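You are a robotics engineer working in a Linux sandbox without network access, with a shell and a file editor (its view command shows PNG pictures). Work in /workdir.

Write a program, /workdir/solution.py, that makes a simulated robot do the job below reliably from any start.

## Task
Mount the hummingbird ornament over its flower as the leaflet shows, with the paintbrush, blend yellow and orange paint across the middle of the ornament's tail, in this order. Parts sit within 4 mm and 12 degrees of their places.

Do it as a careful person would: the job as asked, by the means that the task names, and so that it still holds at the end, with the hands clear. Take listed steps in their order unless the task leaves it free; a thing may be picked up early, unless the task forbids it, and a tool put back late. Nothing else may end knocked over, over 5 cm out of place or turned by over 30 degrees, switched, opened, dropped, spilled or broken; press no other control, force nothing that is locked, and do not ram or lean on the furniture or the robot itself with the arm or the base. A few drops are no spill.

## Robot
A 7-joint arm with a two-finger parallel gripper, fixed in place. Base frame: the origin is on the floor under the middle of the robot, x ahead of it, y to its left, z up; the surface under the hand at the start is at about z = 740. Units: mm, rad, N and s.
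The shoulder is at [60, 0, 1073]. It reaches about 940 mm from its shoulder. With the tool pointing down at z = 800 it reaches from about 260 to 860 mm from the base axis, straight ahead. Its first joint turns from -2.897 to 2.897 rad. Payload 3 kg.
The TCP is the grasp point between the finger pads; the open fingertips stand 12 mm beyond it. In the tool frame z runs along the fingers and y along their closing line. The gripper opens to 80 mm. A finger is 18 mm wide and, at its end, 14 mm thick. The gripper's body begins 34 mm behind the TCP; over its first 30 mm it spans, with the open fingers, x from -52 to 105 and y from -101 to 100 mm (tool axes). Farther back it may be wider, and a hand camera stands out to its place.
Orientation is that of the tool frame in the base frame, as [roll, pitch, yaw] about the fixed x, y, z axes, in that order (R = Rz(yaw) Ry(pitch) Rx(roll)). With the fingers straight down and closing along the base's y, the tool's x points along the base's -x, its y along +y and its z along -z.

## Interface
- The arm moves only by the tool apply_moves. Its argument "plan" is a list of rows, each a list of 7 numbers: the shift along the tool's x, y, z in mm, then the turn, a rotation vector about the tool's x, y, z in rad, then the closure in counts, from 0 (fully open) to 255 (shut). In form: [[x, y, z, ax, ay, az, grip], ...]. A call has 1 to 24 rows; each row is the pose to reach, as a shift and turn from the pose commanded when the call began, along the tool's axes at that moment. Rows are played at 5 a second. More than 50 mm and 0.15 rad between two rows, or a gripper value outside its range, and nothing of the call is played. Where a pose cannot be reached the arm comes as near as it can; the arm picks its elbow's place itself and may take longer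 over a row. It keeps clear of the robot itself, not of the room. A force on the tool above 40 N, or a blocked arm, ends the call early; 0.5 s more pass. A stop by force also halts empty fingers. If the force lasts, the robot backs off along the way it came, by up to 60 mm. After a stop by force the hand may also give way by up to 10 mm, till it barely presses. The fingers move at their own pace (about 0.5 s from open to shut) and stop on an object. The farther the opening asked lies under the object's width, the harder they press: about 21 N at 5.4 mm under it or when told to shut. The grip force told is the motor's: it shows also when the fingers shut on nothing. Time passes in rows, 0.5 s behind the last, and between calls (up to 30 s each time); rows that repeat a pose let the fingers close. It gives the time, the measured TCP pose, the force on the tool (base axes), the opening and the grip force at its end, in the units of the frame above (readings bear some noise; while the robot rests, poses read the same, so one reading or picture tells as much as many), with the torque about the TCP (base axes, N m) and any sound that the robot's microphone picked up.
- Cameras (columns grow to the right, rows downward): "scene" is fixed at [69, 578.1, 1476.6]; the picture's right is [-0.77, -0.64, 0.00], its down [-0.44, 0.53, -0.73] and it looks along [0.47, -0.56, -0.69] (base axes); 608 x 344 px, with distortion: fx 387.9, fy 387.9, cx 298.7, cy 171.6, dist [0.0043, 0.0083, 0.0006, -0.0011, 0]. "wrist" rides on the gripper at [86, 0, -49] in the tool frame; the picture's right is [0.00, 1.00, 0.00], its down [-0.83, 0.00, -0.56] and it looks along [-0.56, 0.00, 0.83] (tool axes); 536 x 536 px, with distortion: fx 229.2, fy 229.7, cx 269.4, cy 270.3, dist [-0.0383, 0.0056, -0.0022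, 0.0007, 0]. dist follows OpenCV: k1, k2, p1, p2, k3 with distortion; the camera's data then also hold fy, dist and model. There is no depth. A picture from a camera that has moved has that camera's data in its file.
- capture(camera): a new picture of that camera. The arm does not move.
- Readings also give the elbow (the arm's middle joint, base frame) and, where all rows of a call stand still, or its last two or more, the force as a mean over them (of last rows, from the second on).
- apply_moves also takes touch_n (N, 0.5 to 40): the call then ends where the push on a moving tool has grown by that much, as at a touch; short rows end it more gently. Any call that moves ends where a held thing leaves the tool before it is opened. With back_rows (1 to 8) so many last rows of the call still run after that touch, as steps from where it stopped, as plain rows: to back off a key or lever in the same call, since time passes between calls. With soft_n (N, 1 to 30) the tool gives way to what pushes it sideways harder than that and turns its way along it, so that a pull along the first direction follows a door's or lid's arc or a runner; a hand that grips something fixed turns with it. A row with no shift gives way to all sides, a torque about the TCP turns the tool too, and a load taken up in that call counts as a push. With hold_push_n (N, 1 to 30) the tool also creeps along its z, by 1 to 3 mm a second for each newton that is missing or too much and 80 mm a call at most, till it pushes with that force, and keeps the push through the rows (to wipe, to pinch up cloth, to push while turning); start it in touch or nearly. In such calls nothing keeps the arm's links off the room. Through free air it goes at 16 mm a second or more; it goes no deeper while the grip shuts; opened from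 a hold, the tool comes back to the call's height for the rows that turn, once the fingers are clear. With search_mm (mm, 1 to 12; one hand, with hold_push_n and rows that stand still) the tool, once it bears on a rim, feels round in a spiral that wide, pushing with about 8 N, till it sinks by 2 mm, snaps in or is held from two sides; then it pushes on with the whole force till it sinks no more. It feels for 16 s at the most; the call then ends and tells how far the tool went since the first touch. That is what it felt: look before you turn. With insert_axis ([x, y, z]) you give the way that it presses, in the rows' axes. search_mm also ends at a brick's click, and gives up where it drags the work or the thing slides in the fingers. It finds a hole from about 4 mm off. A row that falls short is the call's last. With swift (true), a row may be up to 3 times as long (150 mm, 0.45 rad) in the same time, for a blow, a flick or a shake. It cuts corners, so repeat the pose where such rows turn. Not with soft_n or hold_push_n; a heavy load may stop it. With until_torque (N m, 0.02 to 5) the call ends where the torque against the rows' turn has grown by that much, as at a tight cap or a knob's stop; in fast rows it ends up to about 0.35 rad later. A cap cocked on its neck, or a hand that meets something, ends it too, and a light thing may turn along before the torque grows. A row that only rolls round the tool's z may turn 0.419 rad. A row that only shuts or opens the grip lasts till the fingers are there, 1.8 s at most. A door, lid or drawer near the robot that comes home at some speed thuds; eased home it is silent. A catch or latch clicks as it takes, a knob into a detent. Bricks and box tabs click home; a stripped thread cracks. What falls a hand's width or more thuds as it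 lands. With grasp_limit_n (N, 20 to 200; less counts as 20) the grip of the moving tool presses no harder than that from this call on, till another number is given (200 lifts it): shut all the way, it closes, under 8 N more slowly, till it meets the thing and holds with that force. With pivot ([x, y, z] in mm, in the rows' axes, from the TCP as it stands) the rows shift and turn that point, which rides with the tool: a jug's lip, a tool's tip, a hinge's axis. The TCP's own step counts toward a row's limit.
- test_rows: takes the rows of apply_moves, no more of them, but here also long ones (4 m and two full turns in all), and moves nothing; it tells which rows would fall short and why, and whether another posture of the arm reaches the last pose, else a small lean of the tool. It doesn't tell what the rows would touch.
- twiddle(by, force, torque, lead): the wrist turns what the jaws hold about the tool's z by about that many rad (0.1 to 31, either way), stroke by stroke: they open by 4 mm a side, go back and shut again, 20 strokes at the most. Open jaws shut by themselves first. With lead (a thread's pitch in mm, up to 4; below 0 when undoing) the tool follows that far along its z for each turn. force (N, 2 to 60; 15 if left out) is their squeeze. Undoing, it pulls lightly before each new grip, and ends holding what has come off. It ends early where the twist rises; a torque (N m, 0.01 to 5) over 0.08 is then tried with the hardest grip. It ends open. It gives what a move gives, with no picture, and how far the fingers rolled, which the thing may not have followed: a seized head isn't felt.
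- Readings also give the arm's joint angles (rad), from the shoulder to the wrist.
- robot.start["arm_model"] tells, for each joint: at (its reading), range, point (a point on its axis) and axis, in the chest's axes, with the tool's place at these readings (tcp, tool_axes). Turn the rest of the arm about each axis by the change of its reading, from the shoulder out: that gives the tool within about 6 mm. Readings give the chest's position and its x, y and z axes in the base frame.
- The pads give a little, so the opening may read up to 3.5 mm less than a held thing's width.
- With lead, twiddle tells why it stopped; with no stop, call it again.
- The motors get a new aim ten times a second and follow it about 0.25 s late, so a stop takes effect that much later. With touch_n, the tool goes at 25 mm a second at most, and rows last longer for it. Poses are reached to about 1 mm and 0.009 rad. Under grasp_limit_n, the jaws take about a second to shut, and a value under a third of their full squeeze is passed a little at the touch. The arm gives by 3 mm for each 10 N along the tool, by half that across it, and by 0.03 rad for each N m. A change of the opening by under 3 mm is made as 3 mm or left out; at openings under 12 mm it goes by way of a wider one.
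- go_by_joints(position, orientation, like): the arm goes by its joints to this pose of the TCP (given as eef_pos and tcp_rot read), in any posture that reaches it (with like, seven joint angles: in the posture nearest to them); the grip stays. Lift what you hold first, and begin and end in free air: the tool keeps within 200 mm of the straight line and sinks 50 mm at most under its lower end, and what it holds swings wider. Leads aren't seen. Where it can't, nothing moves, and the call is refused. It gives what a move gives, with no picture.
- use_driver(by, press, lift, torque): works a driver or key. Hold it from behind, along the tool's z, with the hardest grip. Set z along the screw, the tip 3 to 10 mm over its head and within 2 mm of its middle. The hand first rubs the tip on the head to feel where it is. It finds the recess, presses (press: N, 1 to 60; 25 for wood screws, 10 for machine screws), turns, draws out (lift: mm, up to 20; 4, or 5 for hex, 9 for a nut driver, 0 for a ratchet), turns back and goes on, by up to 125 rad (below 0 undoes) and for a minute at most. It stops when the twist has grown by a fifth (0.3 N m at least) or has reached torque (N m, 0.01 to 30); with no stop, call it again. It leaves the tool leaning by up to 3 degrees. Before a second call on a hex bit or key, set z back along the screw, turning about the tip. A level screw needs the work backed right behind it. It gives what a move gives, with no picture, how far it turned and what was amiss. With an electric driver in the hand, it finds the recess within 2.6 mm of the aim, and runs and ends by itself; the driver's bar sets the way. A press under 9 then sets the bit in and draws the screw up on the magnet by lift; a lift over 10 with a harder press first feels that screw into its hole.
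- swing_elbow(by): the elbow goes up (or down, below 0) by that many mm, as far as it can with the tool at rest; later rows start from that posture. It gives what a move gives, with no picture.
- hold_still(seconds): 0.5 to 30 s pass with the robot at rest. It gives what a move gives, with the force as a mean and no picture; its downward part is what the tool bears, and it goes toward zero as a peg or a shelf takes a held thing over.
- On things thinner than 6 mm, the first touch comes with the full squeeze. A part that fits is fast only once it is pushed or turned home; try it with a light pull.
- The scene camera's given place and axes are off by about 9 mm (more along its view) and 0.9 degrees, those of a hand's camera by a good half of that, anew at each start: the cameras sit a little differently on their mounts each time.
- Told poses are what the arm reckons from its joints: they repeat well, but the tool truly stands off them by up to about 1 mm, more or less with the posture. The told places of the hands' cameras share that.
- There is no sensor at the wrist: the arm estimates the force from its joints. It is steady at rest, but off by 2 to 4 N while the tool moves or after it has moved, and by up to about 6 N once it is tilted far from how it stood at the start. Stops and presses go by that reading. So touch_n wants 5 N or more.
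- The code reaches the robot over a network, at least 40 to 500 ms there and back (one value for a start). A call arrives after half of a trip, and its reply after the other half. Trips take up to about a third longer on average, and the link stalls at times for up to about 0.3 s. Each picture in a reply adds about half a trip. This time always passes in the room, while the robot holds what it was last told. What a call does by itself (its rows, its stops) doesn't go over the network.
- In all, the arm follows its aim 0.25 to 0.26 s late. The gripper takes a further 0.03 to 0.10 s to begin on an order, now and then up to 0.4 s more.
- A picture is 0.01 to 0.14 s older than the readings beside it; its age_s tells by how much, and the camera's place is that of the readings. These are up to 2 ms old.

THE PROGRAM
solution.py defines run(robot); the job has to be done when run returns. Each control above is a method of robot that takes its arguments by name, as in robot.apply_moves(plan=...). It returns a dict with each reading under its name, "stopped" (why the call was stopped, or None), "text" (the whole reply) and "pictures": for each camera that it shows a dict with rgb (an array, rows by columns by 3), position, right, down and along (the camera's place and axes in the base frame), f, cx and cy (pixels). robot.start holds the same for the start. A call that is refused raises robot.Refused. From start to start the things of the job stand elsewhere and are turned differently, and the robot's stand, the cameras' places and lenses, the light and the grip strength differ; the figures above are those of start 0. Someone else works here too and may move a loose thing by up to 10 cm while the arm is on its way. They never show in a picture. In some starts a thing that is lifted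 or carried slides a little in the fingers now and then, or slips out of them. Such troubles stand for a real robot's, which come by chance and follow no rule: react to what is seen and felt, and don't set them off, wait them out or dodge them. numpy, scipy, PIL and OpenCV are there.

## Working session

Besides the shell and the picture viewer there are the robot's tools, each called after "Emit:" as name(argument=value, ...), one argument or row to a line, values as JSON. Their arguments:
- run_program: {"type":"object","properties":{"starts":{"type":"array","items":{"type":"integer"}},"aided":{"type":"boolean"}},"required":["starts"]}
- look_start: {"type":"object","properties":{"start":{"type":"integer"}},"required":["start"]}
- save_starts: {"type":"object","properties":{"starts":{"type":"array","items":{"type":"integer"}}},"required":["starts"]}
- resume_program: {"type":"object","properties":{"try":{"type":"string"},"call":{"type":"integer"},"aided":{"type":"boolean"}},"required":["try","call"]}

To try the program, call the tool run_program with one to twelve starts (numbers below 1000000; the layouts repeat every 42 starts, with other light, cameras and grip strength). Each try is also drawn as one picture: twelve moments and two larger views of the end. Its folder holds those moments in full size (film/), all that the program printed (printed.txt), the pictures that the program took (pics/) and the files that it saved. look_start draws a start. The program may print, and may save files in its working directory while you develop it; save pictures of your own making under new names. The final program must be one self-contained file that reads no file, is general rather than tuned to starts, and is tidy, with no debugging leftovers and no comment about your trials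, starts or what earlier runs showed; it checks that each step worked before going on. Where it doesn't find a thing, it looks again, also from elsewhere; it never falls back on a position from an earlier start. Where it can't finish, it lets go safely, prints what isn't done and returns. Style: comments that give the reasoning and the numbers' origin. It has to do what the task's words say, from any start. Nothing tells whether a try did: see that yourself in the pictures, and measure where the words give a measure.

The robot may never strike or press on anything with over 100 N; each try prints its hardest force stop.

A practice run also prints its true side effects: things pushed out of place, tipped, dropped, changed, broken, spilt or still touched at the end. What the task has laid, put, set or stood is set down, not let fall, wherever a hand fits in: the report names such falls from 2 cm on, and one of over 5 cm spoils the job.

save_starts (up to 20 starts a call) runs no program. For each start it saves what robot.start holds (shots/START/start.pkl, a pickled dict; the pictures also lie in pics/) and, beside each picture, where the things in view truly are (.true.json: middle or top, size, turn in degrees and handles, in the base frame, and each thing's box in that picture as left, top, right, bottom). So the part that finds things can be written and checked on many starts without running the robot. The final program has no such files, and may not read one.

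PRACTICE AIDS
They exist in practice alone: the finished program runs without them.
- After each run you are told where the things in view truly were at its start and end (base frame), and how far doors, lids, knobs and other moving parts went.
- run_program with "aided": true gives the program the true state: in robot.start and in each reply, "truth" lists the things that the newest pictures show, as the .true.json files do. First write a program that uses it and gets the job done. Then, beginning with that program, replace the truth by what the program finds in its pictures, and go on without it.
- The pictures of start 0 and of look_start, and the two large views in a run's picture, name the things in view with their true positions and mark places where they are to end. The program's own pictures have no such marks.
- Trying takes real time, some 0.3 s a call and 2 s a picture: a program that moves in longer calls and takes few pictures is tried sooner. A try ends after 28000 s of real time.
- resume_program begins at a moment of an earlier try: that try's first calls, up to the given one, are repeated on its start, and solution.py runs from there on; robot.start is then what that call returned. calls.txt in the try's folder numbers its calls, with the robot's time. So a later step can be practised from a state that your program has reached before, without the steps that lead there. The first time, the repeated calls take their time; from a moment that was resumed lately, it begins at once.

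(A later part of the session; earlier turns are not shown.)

```bash
cd /workdir && cat src/40_shapes.py src/50_colour.py src/55_held.py
```

```text
# ---------------------------------------------------------------------------------------------
# The things' shapes, measured from close pictures of the hand camera. Each has its origin in
# the middle of its foot, but for the brush, whose origin is its middle.
# ---------------------------------------------------------------------------------------------

def square(x, y, half_x, half_y, z):
    return np.array([(x + i * half_x, y + j * half_y, z)
                     for i, j in [(1, 1), (-1, 1), (-1, -1), (1, -1)]], float)


def box(half_x, half_y, low, high):
    return np.vstack([square(0, 0, half_x, half_y, low), square(0, 0, half_x, half_y, high)])


def grid(xs, ys, zs):
    return np.stack(np.meshgrid(xs, ys, zs, indexing="ij"), -1).reshape(-1, 3).astype(float)


def border(half_x, half_y, z):
    return np.vstack([grid(np.linspace(-half_x, half_x, 9), [-half_y, half_y], z),
                      grid([-half_x, half_x], np.linspace(-half_y, half_y, 8)[1:-1], z)])


def rings(*sections, sides=24):
    """A solid of revolution about z from (height, radius) pairs."""
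    angles = np.arange(sides) * 2 * math.pi / sides
    return np.vstack([np.c_[r * np.cos(angles), r * np.sin(angles), np.full(sides, z)]
                      for z, r in sections])


def balls(*spheres):
    """Points on spheres (x, y, z, radius), whose convex hull is a rounded solid."""
    k = np.arange(60) + 0.5
    z = 1 - 2 * k / len(k)
    ball = np.c_[np.sqrt(1 - z * z) * np.cos(2.39996 * k), np.sqrt(1 - z * z) * np.sin(2.39996 * k), z]
    return np.vstack([np.add(s[:3], s[3] * ball) for s in spheres])


def thinned(points, spacing):
    return points[np.unique(np.round(points / spacing), axis=0, return_index=True)[1]]


class Shape:
    """Convex pieces, marks (outlines on faces that look along +z) and colour patches.

    A patch is (colour class, points, weight); one of negative weight lies just outside the
    thing, where its colour has to end. The first patch has the thing's main colour. outlined
    limits the fitted outline to so many of the pieces."""

    def __init__(self, pieces, marks=(), patches=(), spacing=5.0, outlined=None):
        self.pieces = [piece[ConvexHull(piece).vertices] for piece in pieces]
        self.marks, self.patches, self.outlined = marks, patches, outlined or len(pieces)
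        self.colour = patches[0][0] if patches else None
        self.corners = np.vstack(self.pieces)
        self.boxes = np.array([(piece.min(0), piece.max(0)) for piece in self.pieces])
        self.middle = (self.corners.min(0) + self.corners.max(0)) / 2
        self.radius = np.linalg.norm(self.corners - self.middle, axis=1).max()
        self.planes, cloud = [], [self.corners]
        for piece in self.pieces:
            hull = ConvexHull(piece)
            self.planes.append(hull.equations)
            for triangle in piece[hull.simplices]:
                longest = np.linalg.norm(triangle - np.roll(triangle, 1, 0), axis=1).max()
                n = math.ceil(1.5 * longest / spacing)
                i, j = np.triu_indices(n + 1)
                cloud.append(np.c_[i, j - i, n - j] @ triangle / n)
        self.cloud = thinned(np.vstack(cloud), spacing)

    def hides(self, T, eye, points):
        """Which lines of sight from the eye to the points pass through the shape, or graze it."""
        eye, sight = apply(inverse(T), eye), (points - eye) @ T[:3, :3]
        length = np.linalg.norm(sight, axis=1)
        hidden = np.zeros(len(points), bool)
        if (np.linalg.norm(np.cross(sight, self.middle - eye), axis=1) > (self.radius + 2) * length).all():
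            return hidden
        for planes in self.planes:
            rate = sight @ planes[:, :3].T + 1e-9
            crossing = (1.0 - planes[:, :3] @ eye - planes[:, 3]) / rate
            entry = np.where(rate < 0, crossing, 0).max(1)
            # The last 3 mm do not count, so that a thing is not hidden by what it stands on.
            hidden |= entry < np.minimum(np.where(rate > 0, crossing, 1).min(1), 1 - 3 / length)
        return hidden


PLINTH_TOP, POST_LENGTH, STEM_LENGTH, LEAF_HEIGHT = 20.0, 90.0, 68.0, 13.0
POST_HOLE, STEM_HOLE = (-35.0, 5.0), (31.0, -8.0)
PLINTH = Shape(
    [box(79.7, 44.7, 0, PLINTH_TOP)],
    [square(*POST_HOLE, 7.45, 7.45, PLINTH_TOP), square(*STEM_HOLE, 4.4, 4.4, PLINTH_TOP),
     square(0, 0, 79.7, 44.7, PLINTH_TOP)],
    [("slate", np.vstack([border(76, 41, PLINTH_TOP), border(55, 25, PLINTH_TOP)]), 1.0),
     ("slate", border(88, 53, PLINTH_TOP / 2), -0.6),
     ("black", np.vstack([square(*POST_HOLE, 4.5, 4.5, PLINTH_TOP), (*STEM_HOLE, PLINTH_TOP)]), 0.2)],
    spacing=8)

# The drying block holds post and stem upright at the start, in holes 14 mm deep.
POST_IN_BLOCK, STEM_IN_BLOCK = shift(25, 0, 4), shift(75, 0, 4)
BLOCK = Shape(
    [box(100, 30, 0, 18)], [square(0, 0, 100, 30, 18)],
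    [("pine", np.vstack([border(96, 26, 18), border(60, 14, 18)]), 1.0),
     ("pine", border(108, 38, 9), -0.6)], spacing=8)
POST = Shape(
    [box(6.85, 6.85, 0, POST_LENGTH)],
    [square(0, 0, 2.8, 2.8, POST_LENGTH), square(0, 0, 6.75, 6.75, POST_LENGTH)],
    [("oak", grid([-5, 5], [-5, 5], np.linspace(3, 88, 10)), 1.0),
     ("warm", grid([-5, 5], [-5, 5], [30, 60, POST_LENGTH]), 0.3)], spacing=4)
STEM = Shape(
    [box(3.85, 3.85, 0, STEM_LENGTH)], [square(0, 0, 3.8, 3.8, STEM_LENGTH)],
    [("green", grid([-2.5, 2.5], [-2.5, 2.5], np.linspace(2, 66, 10)), 1.0)], spacing=4)

BLADE = np.array([(x, side * y, z) for side in (1, -1) for z in (0, 3.3) for x, y in [
    (8, 3.9), (11, 8.7), (15, 11.9), (20, 13.8), (25, 14.3), (31, 12.8), (37, 9.9), (50, 0.2)]])
LEAF = Shape(
    [rings((0, 10), (11.6, 10), (LEAF_HEIGHT, 8.5)), BLADE], [square(0, 0, 4.4, 4.4, LEAF_HEIGHT)],
    [("green", np.vstack([rings((2, 8.5), (11, 8), sides=8), 0.85 * BLADE[8:24] + (4, 0, 0)]), 1.0)],
    spacing=4)

PETAL = np.array([(23.3, 0, 30.8), (0, 0, 15), (0, 0, 18), (10, 0, 15)] + [
    (x, side * y, z) for side in (1, -1) for x, y, z in [(22.1, 2.7, 30.8), (17.5, 7.2, 30.8), (9.2, 3.8, 15)]])
FLOWER = Shape(
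    [rings((0, 10.9), (15, 10.9))] + [apply(turn(k * 45 * DEG * Z), PETAL) for k in range(8)],
    [balls((0, 0, 23.7, 4.9))],
    [("red", rings((2, 9), (12, 9), (24, 14), (30, 18), (30, 21.5), sides=8), 1.0),
     ("yellow", square(0, 0, 2, 2, 24), 0.1)], spacing=4)

# The bird flies along +x; its origin is the lower end of its peg.
RIGHT_WING = [(9.1, -6.7, 33.5, 1.2), (14.0, -14.6, 41.6, 1.3), (15.7, -19.5, 45.4, 1.3),
              (20.1, -43.9, 66.1, 0.6), (3.3, -37.4, 61.3, 1.0), (-3.6, -31.8, 56.1, 1.2),
              (-8.7, -15.7, 41.7, 1.0), (-5.0, -5.7, 33.2, 1.0)]
LEFT_WING = [(8.5, 8.2, 33.3, 1.8), (14.5, 17.1, 41.2, 1.2), (16.4, 22.1, 44.1, 1.0),
             (18.3, 47.1, 59.3, 1.0), (2.8, 41.8, 56.7, 0.6), (-4.1, 35.1, 52.2, 1.1),
             (-9.3, 17.4, 39.9, 0.8), (-6.3, 7.2, 33.8, 0.8)]
TAIL = [(-16.7, 6.5, 32.0, 1.5), (-13.3, -6.6, 31.8, 0.8), (-23.3, 10.0, 34.2, 1.2),
        (-25.7, -10.2, 35.5, 0.6), (-34.9, 2.4, 38.9, 0.8), (-31.0, -5.0, 36.8, 0.8)]
WING_POINTS = np.vstack([0.8 * np.array(wing)[:, :3] + 0.2 * np.mean(wing, 0)[:3]
                         for wing in (RIGHT_WING, LEFT_WING)])
BIRD = Shape(
    [balls((1.1, 0.1, 26.9, 11.9), (14.7, -0.1, 29.6, 9.4), (-11.5, 0.8, 30.5, 6.7)),
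     balls((19.8, 0.2, 31.3, 9.4), (12.3, -0.2, 28.8, 9.4), (36.5, -3.5, 30.0, 0.9)),
     balls((33.2, -0.7, 29.2, 0.9), (56.6, -13.0, 27.6, 0.7)),
     balls(*RIGHT_WING), balls(*LEFT_WING), balls(*TAIL),
     balls((-31.8, 1.8, 37.2, 2.5), (-37.5, 2.4, 39.2, 1.3)), box(2.4, 2.4, 0, 18)], [],
    [("thing", np.vstack([WING_POINTS, np.array(TAIL)[:, :3] * (1, 0.7, 1), grid(0, 0, [3, 7, 11, 19]),
                          grid([-8, 4, 14], [-5, 5], [25, 33]), [(17, -41, 63.5), (16, 44, 57.5)]]), 1.0),
     ("dark", np.array([(22, 0, 33), (26, 0, 31), (31, -1, 30), (6, -34, 58), (0, -28, 53), (12, -38, 61),
                        (5, 37, 53), (-1, 30, 48), (11, 41, 56)], float), 0.4),
     ("warm", np.array([(-22, -4, 34), (-22, 5, 34), (-28, 0, 36), (-33, 2, 38), (0, 0, 4), (0, 0, 9)], float), 0.3)],
    spacing=4)

PAINTS = {"yellow": (-36, -17), "orange": (-30, 27), "blue": (7, 39), "green": (30, 7)}
DISH = Shape(
    [rings((0, 60.5), (9, 62.5))], [],
    [("dish", rings((3, 10), (7, 57), sides=16), 1.0), ("dish", rings((5, 70)), -0.6)]
    + [(name, square(*place, 3, 3, 3), 0.15) for name, place in PAINTS.items()], spacing=8)
# The fingers may reach into it: a rim, and a floor with paint on it.
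DISH.cloud = np.vstack([rings((0, 60.5), (5, 58), (9, 60), (9, 62.5), sides=90),
                        rings(*[(4, r) for r in range(6, 58, 7)], sides=48)])
REST = Shape(
    [box(45, 20, 0, 20)], [],
    [("pine", np.vstack([border(40, 16, 6), grid([-41, 41], [-15, 15], 18)]), 1.0),
     ("pine", border(55, 30, 6), -0.6)], spacing=8)

# The brush lies along x with its bristles at +x. These are flat, so that their width in a
# picture depends on the brush's roll and is no guide to their distance.
BRUSH_TIP = np.array([89.5, 0.0, 0.0])
BRUSH = Shape(
    [rings((-89.2, 2.2), (-60, 3.4), (-30, 4.2), (10, 5.0), (40, 4.5), (52, 4.2), sides=16)[:, [2, 0, 1]],
     rings((52, 4.2), (BRUSH_TIP[0], 4.2), sides=8)[:, [2, 0, 1]]],
    [grid(x, [-2.5, 2.5], z) for x, z in [(40.2, 4.2), (75.9, 2.5), (BRUSH_TIP[0], 0)]],     # ferrule and tip
    [("blue", grid(np.linspace(-86, 39, 20), [-1.5, 1.5], 0), 1.0),
     ("warm", grid(np.linspace(46, 87, 8), [-1.5, 1.5], 0), 0.4)], spacing=4, outlined=1)

# The leaflet is a card that leans back on a folded leg; its face looks along -y.
LEAFLET_FACE = grid([-203, -190, -170, -140, -50, 50, 140, 170, 190, 203], 0, [8, 30, 70, 130])
LEAFLET = Shape(
    [np.vstack([grid([-210, 210], [-96, -92], 0), grid([-210, 210], [42, 46], 265)]),
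     np.vstack([grid([-210, 210], [-60, 97], 0), grid([-210, 210], 10, 170)])], [],
    [("paper", LEAFLET_FACE @ [X, Y, (0, 0.52, 1)] - 95 * Y, 1.0),
     ("table", grid(np.linspace(-210, 210, 9), [-103, -115], 0), 0.6),
     ("table", grid([-270, -245, -228, -217, 217, 228, 245, 270], [-95, -85], 0), 0.6)], spacing=14)


# ---------------------------------------------------------------------------------------------
# Colours. A colour is (log red/green, log blue/green) less the same for the blue table top in
# that picture, which takes out exposure and colour cast. The class limits were read off
# pictures of the things.
# ---------------------------------------------------------------------------------------------

def chroma(view):
    """Per pixel: redness, blueness and log brightness, each relative to the table's."""
    if "chroma" not in view.maps:
        red, green, blue = np.moveaxis(np.log(np.maximum(view.image, 0) + 6), 2, 0)
        colour = np.dstack([red - green, blue - green, green])
        if view.mount.table_colour is None:
            # The first picture looks straight at the table, which fills most of its middle.
            view.mount.table_colour = np.median(colour[100:320, 130:400], axis=(0, 1))
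        reference = view.mount.table_colour
        table = (np.linalg.norm((colour - reference)[..., :2], axis=2) < 0.08) & (view.unhidden() > 0)
        if table.sum() > 5000:
            reference = np.median(colour[table], axis=0)
        view.maps["chroma"] = (colour - reference).astype(np.float32)
    return np.moveaxis(view.maps["chroma"], 2, 0)


def above(value, limit, softness=0.06):
    return np.clip((value - limit) / (2 * softness) + 0.5, 0, 1)


def near(a, b, centre, radius):
    return above(radius, np.hypot(a - centre[0], b - centre[1]), 0.3 * radius)


COLOURS = {
    "table": lambda a, b, v: near(a, 0.7 * b, (-0.01, 0), 0.09),
    "slate": lambda a, b, v: near(a, b, (0.14, -0.06), 0.07),
    "dish": lambda a, b, v: near(a, b, (0.16, -0.17), 0.085),
    "paper": lambda a, b, v: near(a, b, (0.21, -0.16), 0.08) * above(v, -0.3, 0.3),
    "pine": lambda a, b, v: near(a, b, (0.36, -0.44), 0.13),
    "oak": lambda a, b, v: near(a, b, (0.54, -0.55), 0.13),
    "green": lambda a, b, v: above(-b, 0.42, 0.15) * above(0.05, a),
    "red": lambda a, b, v: above(a, 0.65, 0.2) * above(b, -0.55, 0.1),
    "blue": lambda a, b, v: above(b, 0.18, 0.08) * above(0.05, a),
    "yellow": lambda a, b, v: above(-b, 0.9, 0.15) * above(a, 0.2) * above(0.62, a),
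    "orange": lambda a, b, v: above(-b, 0.7, 0.1) * above(a, 0.66),
    "warm": lambda a, b, v: above(a, 0.27) * above(-b, 0.27),
    "dark": lambda a, b, v: above(-v, 0.7, 0.25) * above(a, 0.12),
    "black": lambda a, b, v: above(-v, 0.9, 0.3),
    "thing": lambda a, b, v: above(np.hypot(a, 0.8 * b), 0.15, 0.06),
}


def colour_map(view, name):
    """How well each pixel fits a colour class, from 0 to 1."""
    if name not in view.maps:
        view.maps[name] = COLOURS[name](*chroma(view)).astype(np.float32)
    return view.maps[name]


class Evidence:
    """What some views show of the colour classes, less what known things account for."""

    def __init__(self, views, known=()):
        self.views, self.known, self.maps = views, known, {}

    def of(self, view, name):
        if (view, name) not in self.maps:
            taken = np.zeros(view.rgb.shape[:2], np.uint8)
            for shape, T in self.known:
                if shape is DISH and name in PAINTS:
                    taken |= view.silhouette([rings((3, 13)) + (*PAINTS[name], 0)], T)
                # Leaflet and bird show every colour.
                elif name in ("thing", shape.colour) or (name != "table" and shape in (LEAFLET, BIRD)):
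                    taken |= view.silhouette(shape.pieces, T)
            taken = cv2.dilate(taken, np.ones((5, 5), np.uint8))
            self.maps[view, name] = colour_map(view, name) * (1 - np.float32(0.7) * taken)
        return self.maps[view, name]

    def at(self, name, points, views=None):
        """The mean fit to a colour class at these points; near views are sharper and count more."""
        total, weight = 0.0, 1e-3
        for view in self.views if views is None else views:
            pixels = view.project(points)
            share = sample(view.unhidden(), pixels) * (
                400 / np.linalg.norm(points - view.camera[:3, 3], axis=-1)) ** 3
            total, weight = total + share * sample(self.of(view, name), pixels), weight + share
        return total / weight

    def best_views(self, point, radius, count=4):
        """The views that show most of the surroundings of a point, and show them largest."""
        around = point + rings((0, 0.4 * radius), (0, radius), sides=6)
        worth = [sample(view.unhidden(), view.project(around)).mean() ** 2
                 / np.linalg.norm(point - view.camera[:3, 3]) for view in self.views]
        return [self.views[k] for k in np.argsort(worth)[::-1][:count] if worth[k] > 0]

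    def agreement(self, shape, poses, views=None):
        """For each pose, how well the shape's patches fit their colours; 1 at best."""
        poses = np.asarray(poses)
        total = sum(weight * self.at(name, points @ np.swapaxes(poses[..., :3, :3], -1, -2)
                                     + poses[..., None, :3, 3], views).mean(-1)
                    for name, points, weight in shape.patches)
        return total / sum(max(patch[2], 0) for patch in shape.patches)


# ---------------------------------------------------------------------------------------------
# Searching for things. Blobs of a thing's colour give places, a set of turns gives poses at
# each place, random steps improve the best of those, and the edges settle the rest.
# ---------------------------------------------------------------------------------------------

RANDOM = np.random.default_rng(0)
FLAT = np.array([1, 1, 0, 0, 0, 1.0])       # the freedoms of a thing that slides on the table
FREE = np.ones(6)
YAWS = np.array([turn(k * 10 * DEG * Z) for k in range(36)])
ALL_TURNS = np.array([pose(rotation=R) for R in Rotation.random(3000, random_state=0).as_matrix()])


def blobs(evidence, shape, centre, reach, height, allowed, count):
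    """The places within reach of a centre where most of the shape's main colour is seen."""
    cell = 4.0 if shape.radius < 150 else 12.0
    axis = np.arange(-reach, reach + 1, cell)
    points = grid(centre[0] + axis, centre[1] + axis, height)
    inside = allowed(points) & (np.linalg.norm(points[:, :2] - centre[:2], axis=1) <= reach)
    seen = np.zeros(len(points), np.float32)
    seen[inside] = evidence.at(shape.colour, points[inside]) ** 2
    seen = cv2.GaussianBlur(seen.reshape(len(axis), -1), (0, 0), 0.35 * shape.radius / cell).ravel() * inside
    places = []
    while len(places) < count and seen.max() > 0.02:
        places.append(points[seen.argmax()])
        seen[np.linalg.norm(points - places[-1], axis=1) < 0.6 * shape.radius] = 0
    return places


def improve(score, poses, middle, spread, axes=np.eye(3)):
    """Lets each pose climb to a better score by random steps of shrinking size.

    spread is the first step's size along and about the axes, which pass through middle."""
    poses = np.array(poses)
    best, rows = score(poses), np.arange(len(poses))
    for scale in np.geomspace(1, 0.08, 10):
        steps = RANDOM.normal(size=(len(poses), 40, 6)) * spread * scale
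        turns = Rotation.from_rotvec(steps[..., 3:].reshape(-1, 3) @ axes.T).as_matrix()
        tried = np.repeat(poses[:, None], 40, 1)
        centres = tried[..., :3, :3] @ middle + tried[..., :3, 3] + steps[..., :3] @ axes.T
        tried[..., :3, :3] = turns.reshape(len(poses), 40, 3, 3) @ tried[..., :3, :3]
        tried[..., :3, 3] = centres - tried[..., :3, :3] @ middle
        scores = score(tried)
        winner = scores.argmax(1)
        better = scores[rows, winner] > best
        poses[better], best[better] = tried[rows, winner][better], scores[rows, winner][better]
    return poses, best


def settle(evidence, shape, T, freedom, views=None, reaches=(5, 4, 3, 2, 2)):
    """Fits a pose to the edges. Returns it with its quality: the mean of the colours' agreement
    and the edges' support."""
    views = evidence.best_views(apply(T, shape.middle), shape.radius) if views is None else views
    T, support = fit(views, shape, T, freedom * (4, 4, 4, 0.1, 0.1, 0.1), pose(apply(T, shape.middle)),
                     evidence.known, reaches)
    return T, (support + float(evidence.agreement(shape, T, views))) / 2


def search(evidence, shape, places, stance=None, freedom=FREE):
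    """The best pose at one of the places and its quality. stance is a pose whose tilt and height
    the search begins with; without one the thing may lie any way."""
    middle, found = shape.patches[0][1].mean(0), []
    kept, placed = (20, FREE) if stance is None else (4, FLAT)
    for place in places:
        views = evidence.best_views(place, shape.radius)
        if not views:
            continue
        poses = ALL_TURNS.copy() if stance is None else YAWS @ stance
        poses[:, :3, 3] += (place - poses[:, :3, :3] @ middle - poses[:, :3, 3]) * placed[:3]

        def score(poses):
            return evidence.agreement(shape, poses, views)

        starts = []
        for k in np.argsort(-score(poses)):
            if all(np.trace(poses[k, :3, :3].T @ T[:3, :3]) < 1 + 2 * math.cos(0.5) for T in starts):
                starts.append(poses[k])
                if len(starts) == kept:
                    break
        spread = freedom * np.repeat([0.15 * shape.radius, 0.15], 3)
        found += [(value, T, views) for T, value in zip(*improve(score, starts, middle, spread))]
    found.sort(key=lambda option: -option[0])
    settled = [settle(evidence, shape, T, freedom, views) for value, T, views in found[:kept + 2]
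               if value > 0.8 * found[0][0]]
    return max(settled, key=lambda option: option[1], default=(None, 0.0))


def survey_targets(evidence):
    """Places for overview pictures, (point, azimuth, tilt), over table that the views show.

    There has to be table to either side of the hand too, as a wall may stand at its edge."""
    patch = grid(range(-150, 51, 20), range(-30, 31, 20), 0)
    targets = []
    for radius, tilt, azimuths in [(450, 10 * DEG, range(-90, 91, 30)), (760, 25 * DEG, range(-100, 101, 20))]:
        for azimuth in np.array(azimuths) * DEG:
            place = shift(SHOULDER[0], 0, TABLE) @ turn(azimuth * Z) @ shift(radius)
            if all(evidence.at("table", apply(place, patch + side * Y)).mean() > 0.25 for side in (-130, 130)):
                targets.append((place[:3, 3], azimuth, tilt))
    return targets


def table_outline(evidence):
    """The corners of the table top: the convex hull of the largest stretch of its colour."""
    axis = np.arange(-1300, 1301, 10.0)
    points = grid(axis, axis, TABLE)
    mask = (evidence.at("table", points) > 0.7).reshape(len(axis), -1).astype(np.uint8)
    mask = cv2.morphologyEx(mask, cv2.MORPH_OPEN, np.ones((3, 3), np.uint8))
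    _, labels, stats, _ = cv2.connectedComponentsWithStats(mask)
    top = points[labels.ravel() == 1 + stats[1:, cv2.CC_STAT_AREA].argmax(), :2]
    return ConvexHull(top)


# ---------------------------------------------------------------------------------------------
# What the fingers hold. The pads fix all but three freedoms: a part may slide along them (the
# tool's x and z) and pivot between them (about its y).
# ---------------------------------------------------------------------------------------------

STILL = np.array([0.7, 0.3, 0.7, 0.012, 0.02, 0.012])
SLID = np.array([2.5, 0.3, 2.5, 0.012, 0.15, 0.012])
SLIDE_COST = 4.5      # a slide has to explain this many more points of the silhouette


class HeldPart:
    """Finds the held part's pose in one picture. grip is its last known pose in the tool frame;
    behind lists the things (shape, pose) whose colours must not be taken for its own."""

    def __init__(self, view, shape, grip, behind):
        self.view, self.shape, self.before = view, shape, view.tool @ grip
        local = apply(grip, shape.cloud) * (1, 0, 1)
        pinched = local[(np.abs(local - 2 * Z) < 10).all(1)]
        self.pads = view.tool @ pose(pinched.mean(0) if len(pinched) else 2 * Z)
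        self.own = np.max([colour_map(view, name) for name, _, weight in shape.patches if weight > 0.25], 0)
        self.only_own = self.own * view.unhidden()
        for other, T in behind:
            if other is not PLINTH and apply(inverse(view.camera @ shift(z=20)) @ T, other.corners)[:, 2].min() > 0:
                self.only_own[cv2.dilate(view.silhouette(other.pieces, T), np.ones((5, 5), np.uint8)) > 0] = 0

    def misses(self, T, shifts):
        """For copies of a pose moved by the shifts: how much of the silhouette is not borne out.

        It wants a step in the picture, with the part's colour on its inside only. The three
        freedoms move it up and down the picture, so its level stretches count most."""
        view = self.view
        points, normals, _ = contour(view, self.shape.pieces, T)
        pixels = view.project(apply(T, points) + np.reshape(shifts, (-1, 1, 3)))
        step = sample(view.image, pixels + 1.5 * normals) - sample(view.image, pixels - 1.5 * normals)
        miss = 0.6 * np.maximum(0, 1 - np.linalg.norm(step, axis=-1) / 20) - 0.15
        if self.shape is not BIRD:
            miss += 1 - sample(self.own, pixels - 2.5 * normals) + 0.6 * sample(self.only_own, pixels + 2.5 * normals)
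        return (miss * sample(view.unhidden(), pixels)) @ (0.1 + normals[:, 1] ** 2)

    def guesses(self, T, count=4):
        """The likeliest slides and pivots, from a grid over all three."""
        local = inverse(self.pads) @ T
        sight = unit(apply(inverse(self.pads), self.view.camera[:3, 3] - apply(T, self.shape.middle)
                           + self.pads[:3, 3]) * (1, 0, 1))
        # Across the line of sight a mm is 2 px; along it the picture changes little.
        shifts = grid(np.arange(-10, 10.1, 0.8), np.arange(-6, 6.1, 3), 0)[:, :2] @ [np.cross(Y, sight), sight]
        lever = np.linalg.norm(apply(local, self.shape.corners)[:, [0, 2]], axis=1).max()
        angles = np.linspace(-0.5, 0.5, 2 * int(lever / 3) + 1)
        changes = np.vstack([np.c_[shifts, np.tile(angle * Y, (len(shifts), 1))] for angle in angles])
        costs = ((changes / SLID) ** 2).sum(1) + np.concatenate(
            [self.misses(self.pads @ turn(angle * Y) @ local, shifts @ self.pads[:3, :3].T) for angle in angles])
        best = []
        for _ in range(count):
            best.append(changes[costs.argmin()])
            costs[(np.abs(changes - best[-1]) < (3, 1, 3, 1, 0.06, 1)).all(1)] = math.inf
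        return best

    def fit(self, height=None):
        """The part's pose in the tool frame, and the fit's quality. height is that of the part's
        origin, if a touch has told it."""
        view, shape, T = self.view, self.shape, self.before
        # A wing is no flat plate, so the bird also settles a little out of the pads' plane.
        still = STILL * (3 if shape is BIRD else 1)
        options = []
        for start in [None, np.zeros(6)] + self.guesses(T):
            spread = still if start is None else np.maximum(still, SLID)
            found, support = fit([view], shape, T, spread, self.pads, (), (4, 3, 2, 2), start, height)
            change = inverse(self.pads) @ found @ inverse(T) @ self.pads
            oddness = np.sum((np.r_[change[:3, 3], rotvec(change)] / spread) ** 2) + (0 if start is None else SLIDE_COST)
            options.append((self.misses(found, (0, 0, 0))[0] + oddness, found, support))
        _, found, support = min(options, key=lambda option: option[0])
        points = apply(found, shape.patches[0][1])
        points = points[in_sight(view, points)]
        share = sample(self.own, view.project(points)).mean() if len(points) > 2 else support
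        return inverse(view.tool) @ found, (support + share) / 2
```

```bash
cd /workdir && cat src/60_arm.py src/70_scene.py src/72_grasps.py
```

```text
# ---------------------------------------------------------------------------------------------
# The arm
# ---------------------------------------------------------------------------------------------

class Arm:
    """Moves are given as poses in the base frame and sent as rows from the measured pose."""

    def __init__(self, robot):
        self.robot = robot
        self.reading = robot.start
        self.closure = 0
        self.mount_samples = []
        self.mount = Mount(inverse(self.pose) @ told_camera(robot.start["pictures"]["wrist"]))

    @property
    def pose(self):
        return pose(self.reading["eef_pos"], Rotation.from_euler("xyz", self.reading["tcp_rot"]).as_matrix())

    @property
    def gap(self):
        return float(self.reading["finger_gap"])

    @property
    def force(self):
        return np.array(self.reading["contact_force"], float)

    def play(self, poses, origin=None, **options):
        """Plays the poses, one a row. False if a touch, a force or the arm's reach ended it.

        origin is the present pose where a picture has told it better than the readings do."""
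        for first in range(0, len(poses), 24):
            here = inverse(self.pose if origin is None else origin if first == 0 else poses[first - 1])
            rows = [[*map(float, (here @ T)[:3, 3]), *map(float, rotvec(here @ T)), self.closure]
                    for T in poses[first:first + 24]]
            self.reading = self.robot.apply_moves(plan=rows, **options)
            if self.reading["stopped"] or "out of reach" in self.reading["text"]:
                return False
        return True

    def slide(self, goal, step=20.0, origin=None, **options):
        return self.play(line(self.pose if origin is None else origin, goal, step), origin, **options)

    def set_gap(self, gap, **options):
        self.closure = int(round(255 * (1 - min(max(gap, 0), 80) / 80)))
        self.play([self.pose], **options)

    def wait(self):
        self.reading = self.robot.hold_still(seconds=1.0)

    def go(self, goal, room):
        route = find_route(self.pose, goal, room)
        if route is None:
            raise Setback("no free way for the arm")
        if not self.play(route):
            raise Setback("the arm was stopped on its way")
        self.keep_elbow_up(room)

    def keep_elbow_up(self, room):
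        """The arm's own choice of elbow drifts; bring it back to the posture planned with."""
        found = posture(self.pose)
        if found is not None and np.linalg.norm(found[1] - self.reading["elbow"]) > 70 and room(self.pose) > 15:
            try:
                self.reading = self.robot.go_by_joints(
                    position=self.reading["eef_pos"], orientation=self.reading["tcp_rot"],
                    like=found[0].tolist())
            except self.robot.Refused:
                pass

    def look(self):
        picture = self.robot.capture(camera="wrist")["pictures"]["wrist"]
        if not self.mount.calibrated:
            # eef_pos is noisy by some tenths of a mm, so the told mount is averaged.
            self.mount_samples.append(inverse(self.pose) @ told_camera(picture))
            samples = np.array(self.mount_samples)
            self.mount.told = pose(samples[:, :3, 3].mean(0),
                                   Rotation.from_matrix(samples[:, :3, :3]).mean().as_matrix())
        return View(picture, self.mount, self.gap)

    def aimed_at(self, target, distance, azimuth, tilt):
        """The tool pose whose camera sees the target along a line tilted towards the azimuth."""
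        T = turn(azimuth * Z) @ turn((math.acos(self.mount.told[2, 2]) - tilt) * Y) @ DOWN
        T[:3, 3] = np.asarray(target) - apply(T @ self.mount.told, (0, 0, distance))
        return T


# ---------------------------------------------------------------------------------------------
# Where things are
# ---------------------------------------------------------------------------------------------

# In the order in which they are looked for: what is found no longer misleads the later ones.
SHAPES = {"leaflet": LEAFLET, "plinth": PLINTH, "block": BLOCK, "post": POST, "stem": STEM,
          "dish": DISH, "rest": REST, "brush": BRUSH, "flower": FLOWER, "lower leaf": LEAF,
          "upper leaf": LEAF, "bird": BIRD}
ALWAYS_FLAT = ("leaflet", "plinth", "block", "dish", "rest")
GOOD = 0.62         # quality: true poses reach 0.7 to 1, false ones stay under 0.55


def upright(T):
    return T[2, 2] > math.cos(6 * DEG)


class Scene:
    def __init__(self, fixed_camera):
        self.poses = {}
        self.mounted = []       # the parts that ride on the plinth
        self.table = None
        self.fixtures = balls((*fixed_camera, 70))

    def known(self, *but):
        return [(SHAPES[name], T) for name, T in self.poses.items() if name not in but]

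    def cloud(self, *but):
        return np.vstack([self.fixtures] + [apply(T, shape.cloud) for shape, T in self.known(*but)])

    def middle(self, name):
        return apply(self.poses[name], SHAPES[name].middle)

    def note(self, name, T):
        if name == "brush":
            # It is round, so the roll about its length is chosen with its y level.
            T = pose(T[:3, 3], frame(T[:3, 3], T[:3, 0], np.cross(Z, T[:3, 0]))[:3, [2, 1, 0]] * (1, 1, -1))
        if name == "plinth" and self.mounted:
            # With its holes filled it looks the same both ways round; nobody turns it that far.
            if T[:3, 0] @ self.poses[name][:3, 0] < 0:
                T = T @ turn(math.pi * Z)
            for part in self.mounted:
                self.poses[part] = T @ inverse(self.poses[name]) @ self.poses[part]
        self.poses[name] = T

    def on_table(self, points, margin=10):
        return (points[:, :2] @ self.table.equations[:, :2].T + self.table.equations[:, 2]).max(1) < -margin

    def ground(self, place):
        """The height of what a thing at this place would lie on."""
        tops = [T[2, 3] + SHAPES[name].corners[:, 2].max() for name, T in self.poses.items()
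                if name in ("plinth", "block")
                and (np.abs(apply(inverse(T), place))[:2] < SHAPES[name].corners.max(0)[:2]).all()]
        return max(tops, default=TABLE)

    def seek(self, name, views, centre=SHOULDER, reach=1150):
        """Searches the views for a thing within reach of a centre; returns pose and quality."""
        shape, evidence = SHAPES[name], Evidence(views, self.known(name))
        height = TABLE + (60 if name == "leaflet" else min(shape.middle[2], 15) + 3)
        places = blobs(evidence, shape, centre, reach, height, self.on_table, 6 if name == "leaflet" else 4)
        # Height and tilt only show in several views of a calibrated camera.
        solid = len(views) > 1 and views[0].mount.calibrated
        if name == "brush":
            # It lies on the table, or up to 9 mm higher and 7 degrees askew on dish or rest.
            return search(evidence, shape, places, shift(z=TABLE + 9), FLAT + 0.3 * solid * (FREE - FLAT))
        T, quality = search(evidence, shape, places, self.poses.get(name, shift(z=TABLE)), FLAT)
        may_lie = name == "bird" or (name not in ALWAYS_FLAT and solid)
        if may_lie and len(views) > 1 and quality < 0.82:
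            places = [place + (self.ground(place) - TABLE) * Z for place in places[:2]]
            other, other_quality = search(evidence, shape, places)
            if other_quality > quality + 0.04:
                return other, other_quality
        return T, quality

    def chart(self, views):
        """Finds all things in the overview pictures, well enough to keep clear of them."""
        self.table = table_outline(Evidence(views))
        self.poses = {}
        for name in SHAPES:
            if name in self.poses:
                continue
            T, quality = self.seek(name, views)
            # Until the camera is calibrated, the edges of several views do not quite meet.
            if quality > GOOD - 0.15:
                self.note(name, T)
                if name == "block":
                    self.stock_block(Evidence(views))

    def stock_block(self, evidence):
        """The block is the same both ways round, but for the post and the stem in it."""
        slots = {"post": POST_IN_BLOCK, "stem": STEM_IN_BLOCK}
        ways = [self.poses["block"] @ turn(angle * Z) for angle in (0, math.pi)]
        T = max(ways, key=lambda T: sum(evidence.agreement(SHAPES[n], T @ slots[n]) for n in slots))
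        self.poses["block"] = T
        for name, slot in slots.items():
            if evidence.agreement(SHAPES[name], T @ slot) > 0.15:
                self.poses[name] = T @ slot

    def add_wall(self):
        """Takes the table's edge behind the leaflet for a wall."""
        back = self.poses["leaflet"][:3, 1]
        corners = cv2.boxPoints(cv2.minAreaRect(self.table.points[self.table.vertices].astype(np.float32)))
        k = np.argmax((corners + np.roll(corners, -1, 0)) @ back[:2])
        edge = np.linspace(corners[k], corners[(k + 1) % 4], 70)
        wall = [np.c_[edge, np.full(len(edge), z)] for z in np.arange(TABLE, 1300, 25)]
        self.fixtures = np.vstack([self.fixtures] + wall)

    def watch(self, view, hiding=()):
        """Follows things that someone has moved: those that this view shows to be gone."""
        evidence = Evidence([view])
        for name, T in list(self.poses.items()):
            shape = SHAPES[name]
            points = apply(T, shape.patches[0][1])
            if name in self.mounted + ["leaflet"] or np.linalg.norm(points[0] - view.camera[:3, 3]) > 450:
                continue
            visible = in_sight(view, points, self.known(name) + list(hiding))
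            if visible.mean() > 0.6 and evidence.at(shape.colour, points[visible]).mean() < 0.5:
                found, quality = self.seek(name, [view], self.middle(name), 130)
                if quality > GOOD + 0.1:
                    self.note(name, found)


# ---------------------------------------------------------------------------------------------
# How each part may be held, and where it goes
# ---------------------------------------------------------------------------------------------

# tool: the tool's pose in the part's frame, once the fingers are shut.
Grasp = collections.namedtuple("Grasp", "tool width opening cost skew", defaults=[0.0])
MOVING_ONLY = 3.0   # grasps of this cost are not firm enough for mounting
APPROACH = 45.0     # the hand comes in, and leaves, along its fingers over this length
EMPTY = 1.2         # the opening reads less than this on nothing; a wing is 3 mm thick
GRIP_FORCE = 25.0   # more than the jaws give; asking for a limit makes them close gently


def entry(grasp):
    """The tool's pose in the part's frame before the fingers shut."""
    return grasp.tool @ shift(z=3) @ turn(grasp.skew * X) @ shift(z=-3)


def grasps_at(shape, centre, closing, width, cost=0.0, depths=(0, 4), depth_cost=0.04):
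    """All ways to pinch a shape at one spot: from all round the closing line, with the camera
    on either side, and with the spot some depths out from the TCP towards the fingertips."""
    found = []
    opening = max(width + 12, 18)
    fingers = finger_boxes(opening) + finger_boxes(width + 6)
    start = np.cross(closing, X if abs(unit(closing)[0]) < 0.7 else Y)
    for side, roll, depth in itertools.product((1, -1), range(0, 360, 10), depths):
        tool = frame(centre, start, side * np.asarray(closing)) @ turn(roll * DEG * Y) @ shift(z=-depth)
        points = apply(inverse(tool), shape.cloud)
        if (box_distance(HAND_BOXES, points) > 3 and box_distance(fingers, points) > 0.5
                and all(box_distance(fingers[:4], points + back * Z) > 1 for back in (12, 24, 36))):
            found.append(Grasp(tool, width, opening, cost + depth_cost * (depth - depths[0])))
    return found


def bird_grasps():
    """Best is a wing near its root, where it is broad and a push on the peg has little lever.
    Head, tail and peg serve to move it, where it lies so that no wing can be had."""
    def normal(plate):
        return np.linalg.svd(plate - plate.mean(0))[2][2]

    tail = np.array(TAIL)[:, :3]
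    found = (grasps_at(BIRD, (20, 0, 31), Y, 19, MOVING_ONLY, (3, 6))
             + grasps_at(BIRD, tail.mean(0), normal(tail), 3, MOVING_ONLY, (2, 7))
             + grasps_at(BIRD, tail.mean(0), Y, 21, MOVING_ONLY + 0.5, (2, 7))
             + [g for d in (X, Y) for g in grasps_at(BIRD, 7 * Z, d, 5, MOVING_ONLY, (4, 8))])
    for wing, out in itertools.product(np.array([RIGHT_WING, LEFT_WING])[..., :3], (0.35, 0.55)):
        spot = (1 - out) * wing[[1, 6]].mean(0) + out * wing[[3, 4, 5]].mean(0)
        found += grasps_at(BIRD, spot, normal(wing), 3, (out - 0.35) / 2, (0, 4, 9))
    return found


def brush_grasps():
    """The bristles are on the camera's side. Only the handle's line of contact with the pads
    keeps the brush from pivoting, so it should be long."""
    found, along = [], np.linspace(-15, 15, 61)[:, None] * X
    for x, lean, depth in itertools.product((10, 22, -2, -14), (0, 10, 20, 30), np.arange(3, 12.5, 1.0)):
        tool = shift(x) @ turn((math.pi - lean * DEG) * Y) @ turn(math.pi * Z) @ shift(z=-depth)
        contact = apply(inverse(tool), along + x * X)
        length = 0.5 * np.sum((np.abs(contact[:, 0]) < 9) & (contact[:, 2] < 11))
        if length > 8:
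            found.append(Grasp(tool, 10, 20, abs(x - 10) / 80 + (19 - length) / 20 + 0.04 * depth))
    return found


@functools.cache
def grasps_of(shape):
    """Post and stem are held low, where a knock on the foot has little lever. The widths are
    the openings read when holding each part."""
    level = [np.array([math.cos(a), math.sin(a), 0]) for a in np.arange(8) * math.pi / 8]
    if shape is POST:
        return [g for d in (X, Y) for z, cost in [(62, 0), (78, 0.2)]
                for g in grasps_at(shape, z * Z, d, 14, cost, (0, 7))]
    if shape is STEM:
        return [g for d in (X, Y) for z, cost in [(40, 0), (28, 0), (54, 0.3), (14, 0.3)]
                for g in grasps_at(shape, z * Z, d, 8, cost, (0, 7))]
    if shape is LEAF:
        # Along the leaf, one finger stands over the blade, which then cannot droop.
        return (grasps_at(shape, 8 * Z, Y, 16, 0.1, (5.5, 7.5, 9.5), 0.15)
                + grasps_at(shape, 9 * Z, X, 16, 0, (8, 9.5, 11), 0.15))
    if shape is FLOWER:
        return ([g for d in level[1::2] for g in grasps_at(shape, 27 * Z, d, 42, 0, (0, 3))]
                + [g for d in level for g in grasps_at(shape, 6 * Z, d, 20, 0.5, (6, 9))])
    return bird_grasps() if shape is BIRD else brush_grasps()


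@functools.cache
def skew_grasps_of(shape):
    """Grasps on wing or tail that come in askew; the closing fingers turn the bird straight."""
    found = []
    for grasp, angle in itertools.product(grasps_of(shape), (-24, -12, 12, 24)):
        if grasp.width == 3:
            skewed = grasp._replace(opening=24, cost=MOVING_ONLY + grasp.cost + abs(angle) / 20, skew=angle * DEG)
            points = apply(inverse(entry(skewed)), shape.cloud)
            if all(box_distance(HAND_BOXES + finger_boxes(24), points + back * Z) > 1 for back in (0, 15, 30)):
                found.append(skewed)
    return found


def fits_over_table(T, grasp):
    return T[2, 2] < 0.1 and height_of(HAND_BOXES, T) > 4 and height_of(finger_boxes(grasp.opening), T) > 0.7


def pose_cost(T, grasp, points, margin=2.0):
    """The cost of gripping or letting go at this tool pose; inf if the hand cannot."""
    if not fits_over_table(T, grasp) or posture(shift(z=60) @ T) is None:
        return math.inf
    least, worst = math.inf, 0.0
    for back in (0, 15, 30, APPROACH):
        there = T @ shift(z=-back)
        room = clearance(there, grasp.opening, points, table_under_fingers=False)
        if room < margin + 2 * (back == APPROACH):
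            return math.inf
        least, worst = min(least, room), max(worst, strain(there))
    return worst + 0.5 * math.acos(-T[2, 2]) ** 2 + 0.06 * max(0.0, 7 - least)


# holder: what it goes into or onto. place: its seat in the holder's frame, as the leaflet shows.
# travel: how far it slides from the first contact to the seat. turns: what leaves it the same.
Seat = collections.namedtuple("Seat", "holder place travel turns")
HOLE_DEPTH, FLOWER_SOCKET, POST_SOCKET = 16.0, 10.0, 16.0
QUARTERS = [turn(k * 90 * DEG * Z) for k in range(4)]
END_OVER_END = shift(z=STEM_LENGTH) @ turn(math.pi * X)
SEATS = {
    "post": Seat("plinth", shift(*POST_HOLE, PLINTH_TOP - HOLE_DEPTH), HOLE_DEPTH, QUARTERS),
    "stem": Seat("plinth", shift(*STEM_HOLE, PLINTH_TOP - HOLE_DEPTH), HOLE_DEPTH,
                 QUARTERS + [T @ END_OVER_END for T in QUARTERS]),
    "lower leaf": Seat("stem", shift(z=HOLE_DEPTH), STEM_LENGTH - HOLE_DEPTH, [np.eye(4)]),
    "upper leaf": Seat("stem", shift(z=HOLE_DEPTH + LEAF_HEIGHT) @ turn(-90 * DEG * Z),
                       STEM_LENGTH - HOLE_DEPTH - LEAF_HEIGHT, [np.eye(4)]),
    "flower": Seat("stem", shift(z=STEM_LENGTH - FLOWER_SOCKET), FLOWER_SOCKET,
                   [turn(k * 45 * DEG * Z) for k in range(8)]),
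    "bird": Seat("post", shift(z=POST_LENGTH - POST_SOCKET), POST_SOCKET, [np.eye(4)]),
}


# ---------------------------------------------------------------------------------------------
# How a part comes to rest when it is let go on the table. A direction is the one of its own
# that points down; it rolls to whichever neighbouring direction has its centre of mass lower.
# ---------------------------------------------------------------------------------------------

Stance = collections.namedtuple("Stance", "pose fall rest")     # rest: the pose that it rolls to


def standing_on(shape, down):
    """The pose over the table's origin with this direction down and the lowest point on the top."""
    T = inverse(frame((0, 0, 0), -np.asarray(down), Y if abs(down[1]) < 0.9 else X))
    T[:3, 3] = -T[:3, :3] @ shape.middle * (1, 1, 0) + (TABLE + (shape.corners @ down).max()) * Z
    return T


@functools.cache
def stances_of(shape):
    if shape is BRUSH:
        return [Stance(shift(z=TABLE + 5), 0.0, shift(z=TABLE + 5))]
    volumes = [ConvexHull(piece).volume for piece in shape.pieces]
    centre = np.average([piece.mean(0) for piece in shape.pieces], 0, volumes)
    coarse = thinned(ALL_TURNS[:, 2, :3], 0.25)
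    downs = np.vstack([coarse, ALL_TURNS[:, 2, :3], ConvexHull(shape.corners).equations[:, :3]])
    heights = ((shape.corners - centre) @ downs.T).max(0)
    # Steps of 25 degrees also roll it out of stances that a nudge would upset.
    lower = np.where(downs @ downs.T > math.cos(25 * DEG), heights, math.inf).argmin(1)
    rests = lower
    for _ in range(12):
        rests = lower[rests]
    falls = heights - heights[rests]
    return [Stance(standing_on(shape, downs[k]), falls[k], standing_on(shape, downs[rests[k]]))
            for k in np.union1d(rests, range(len(coarse))) if falls[k] < 10]
```

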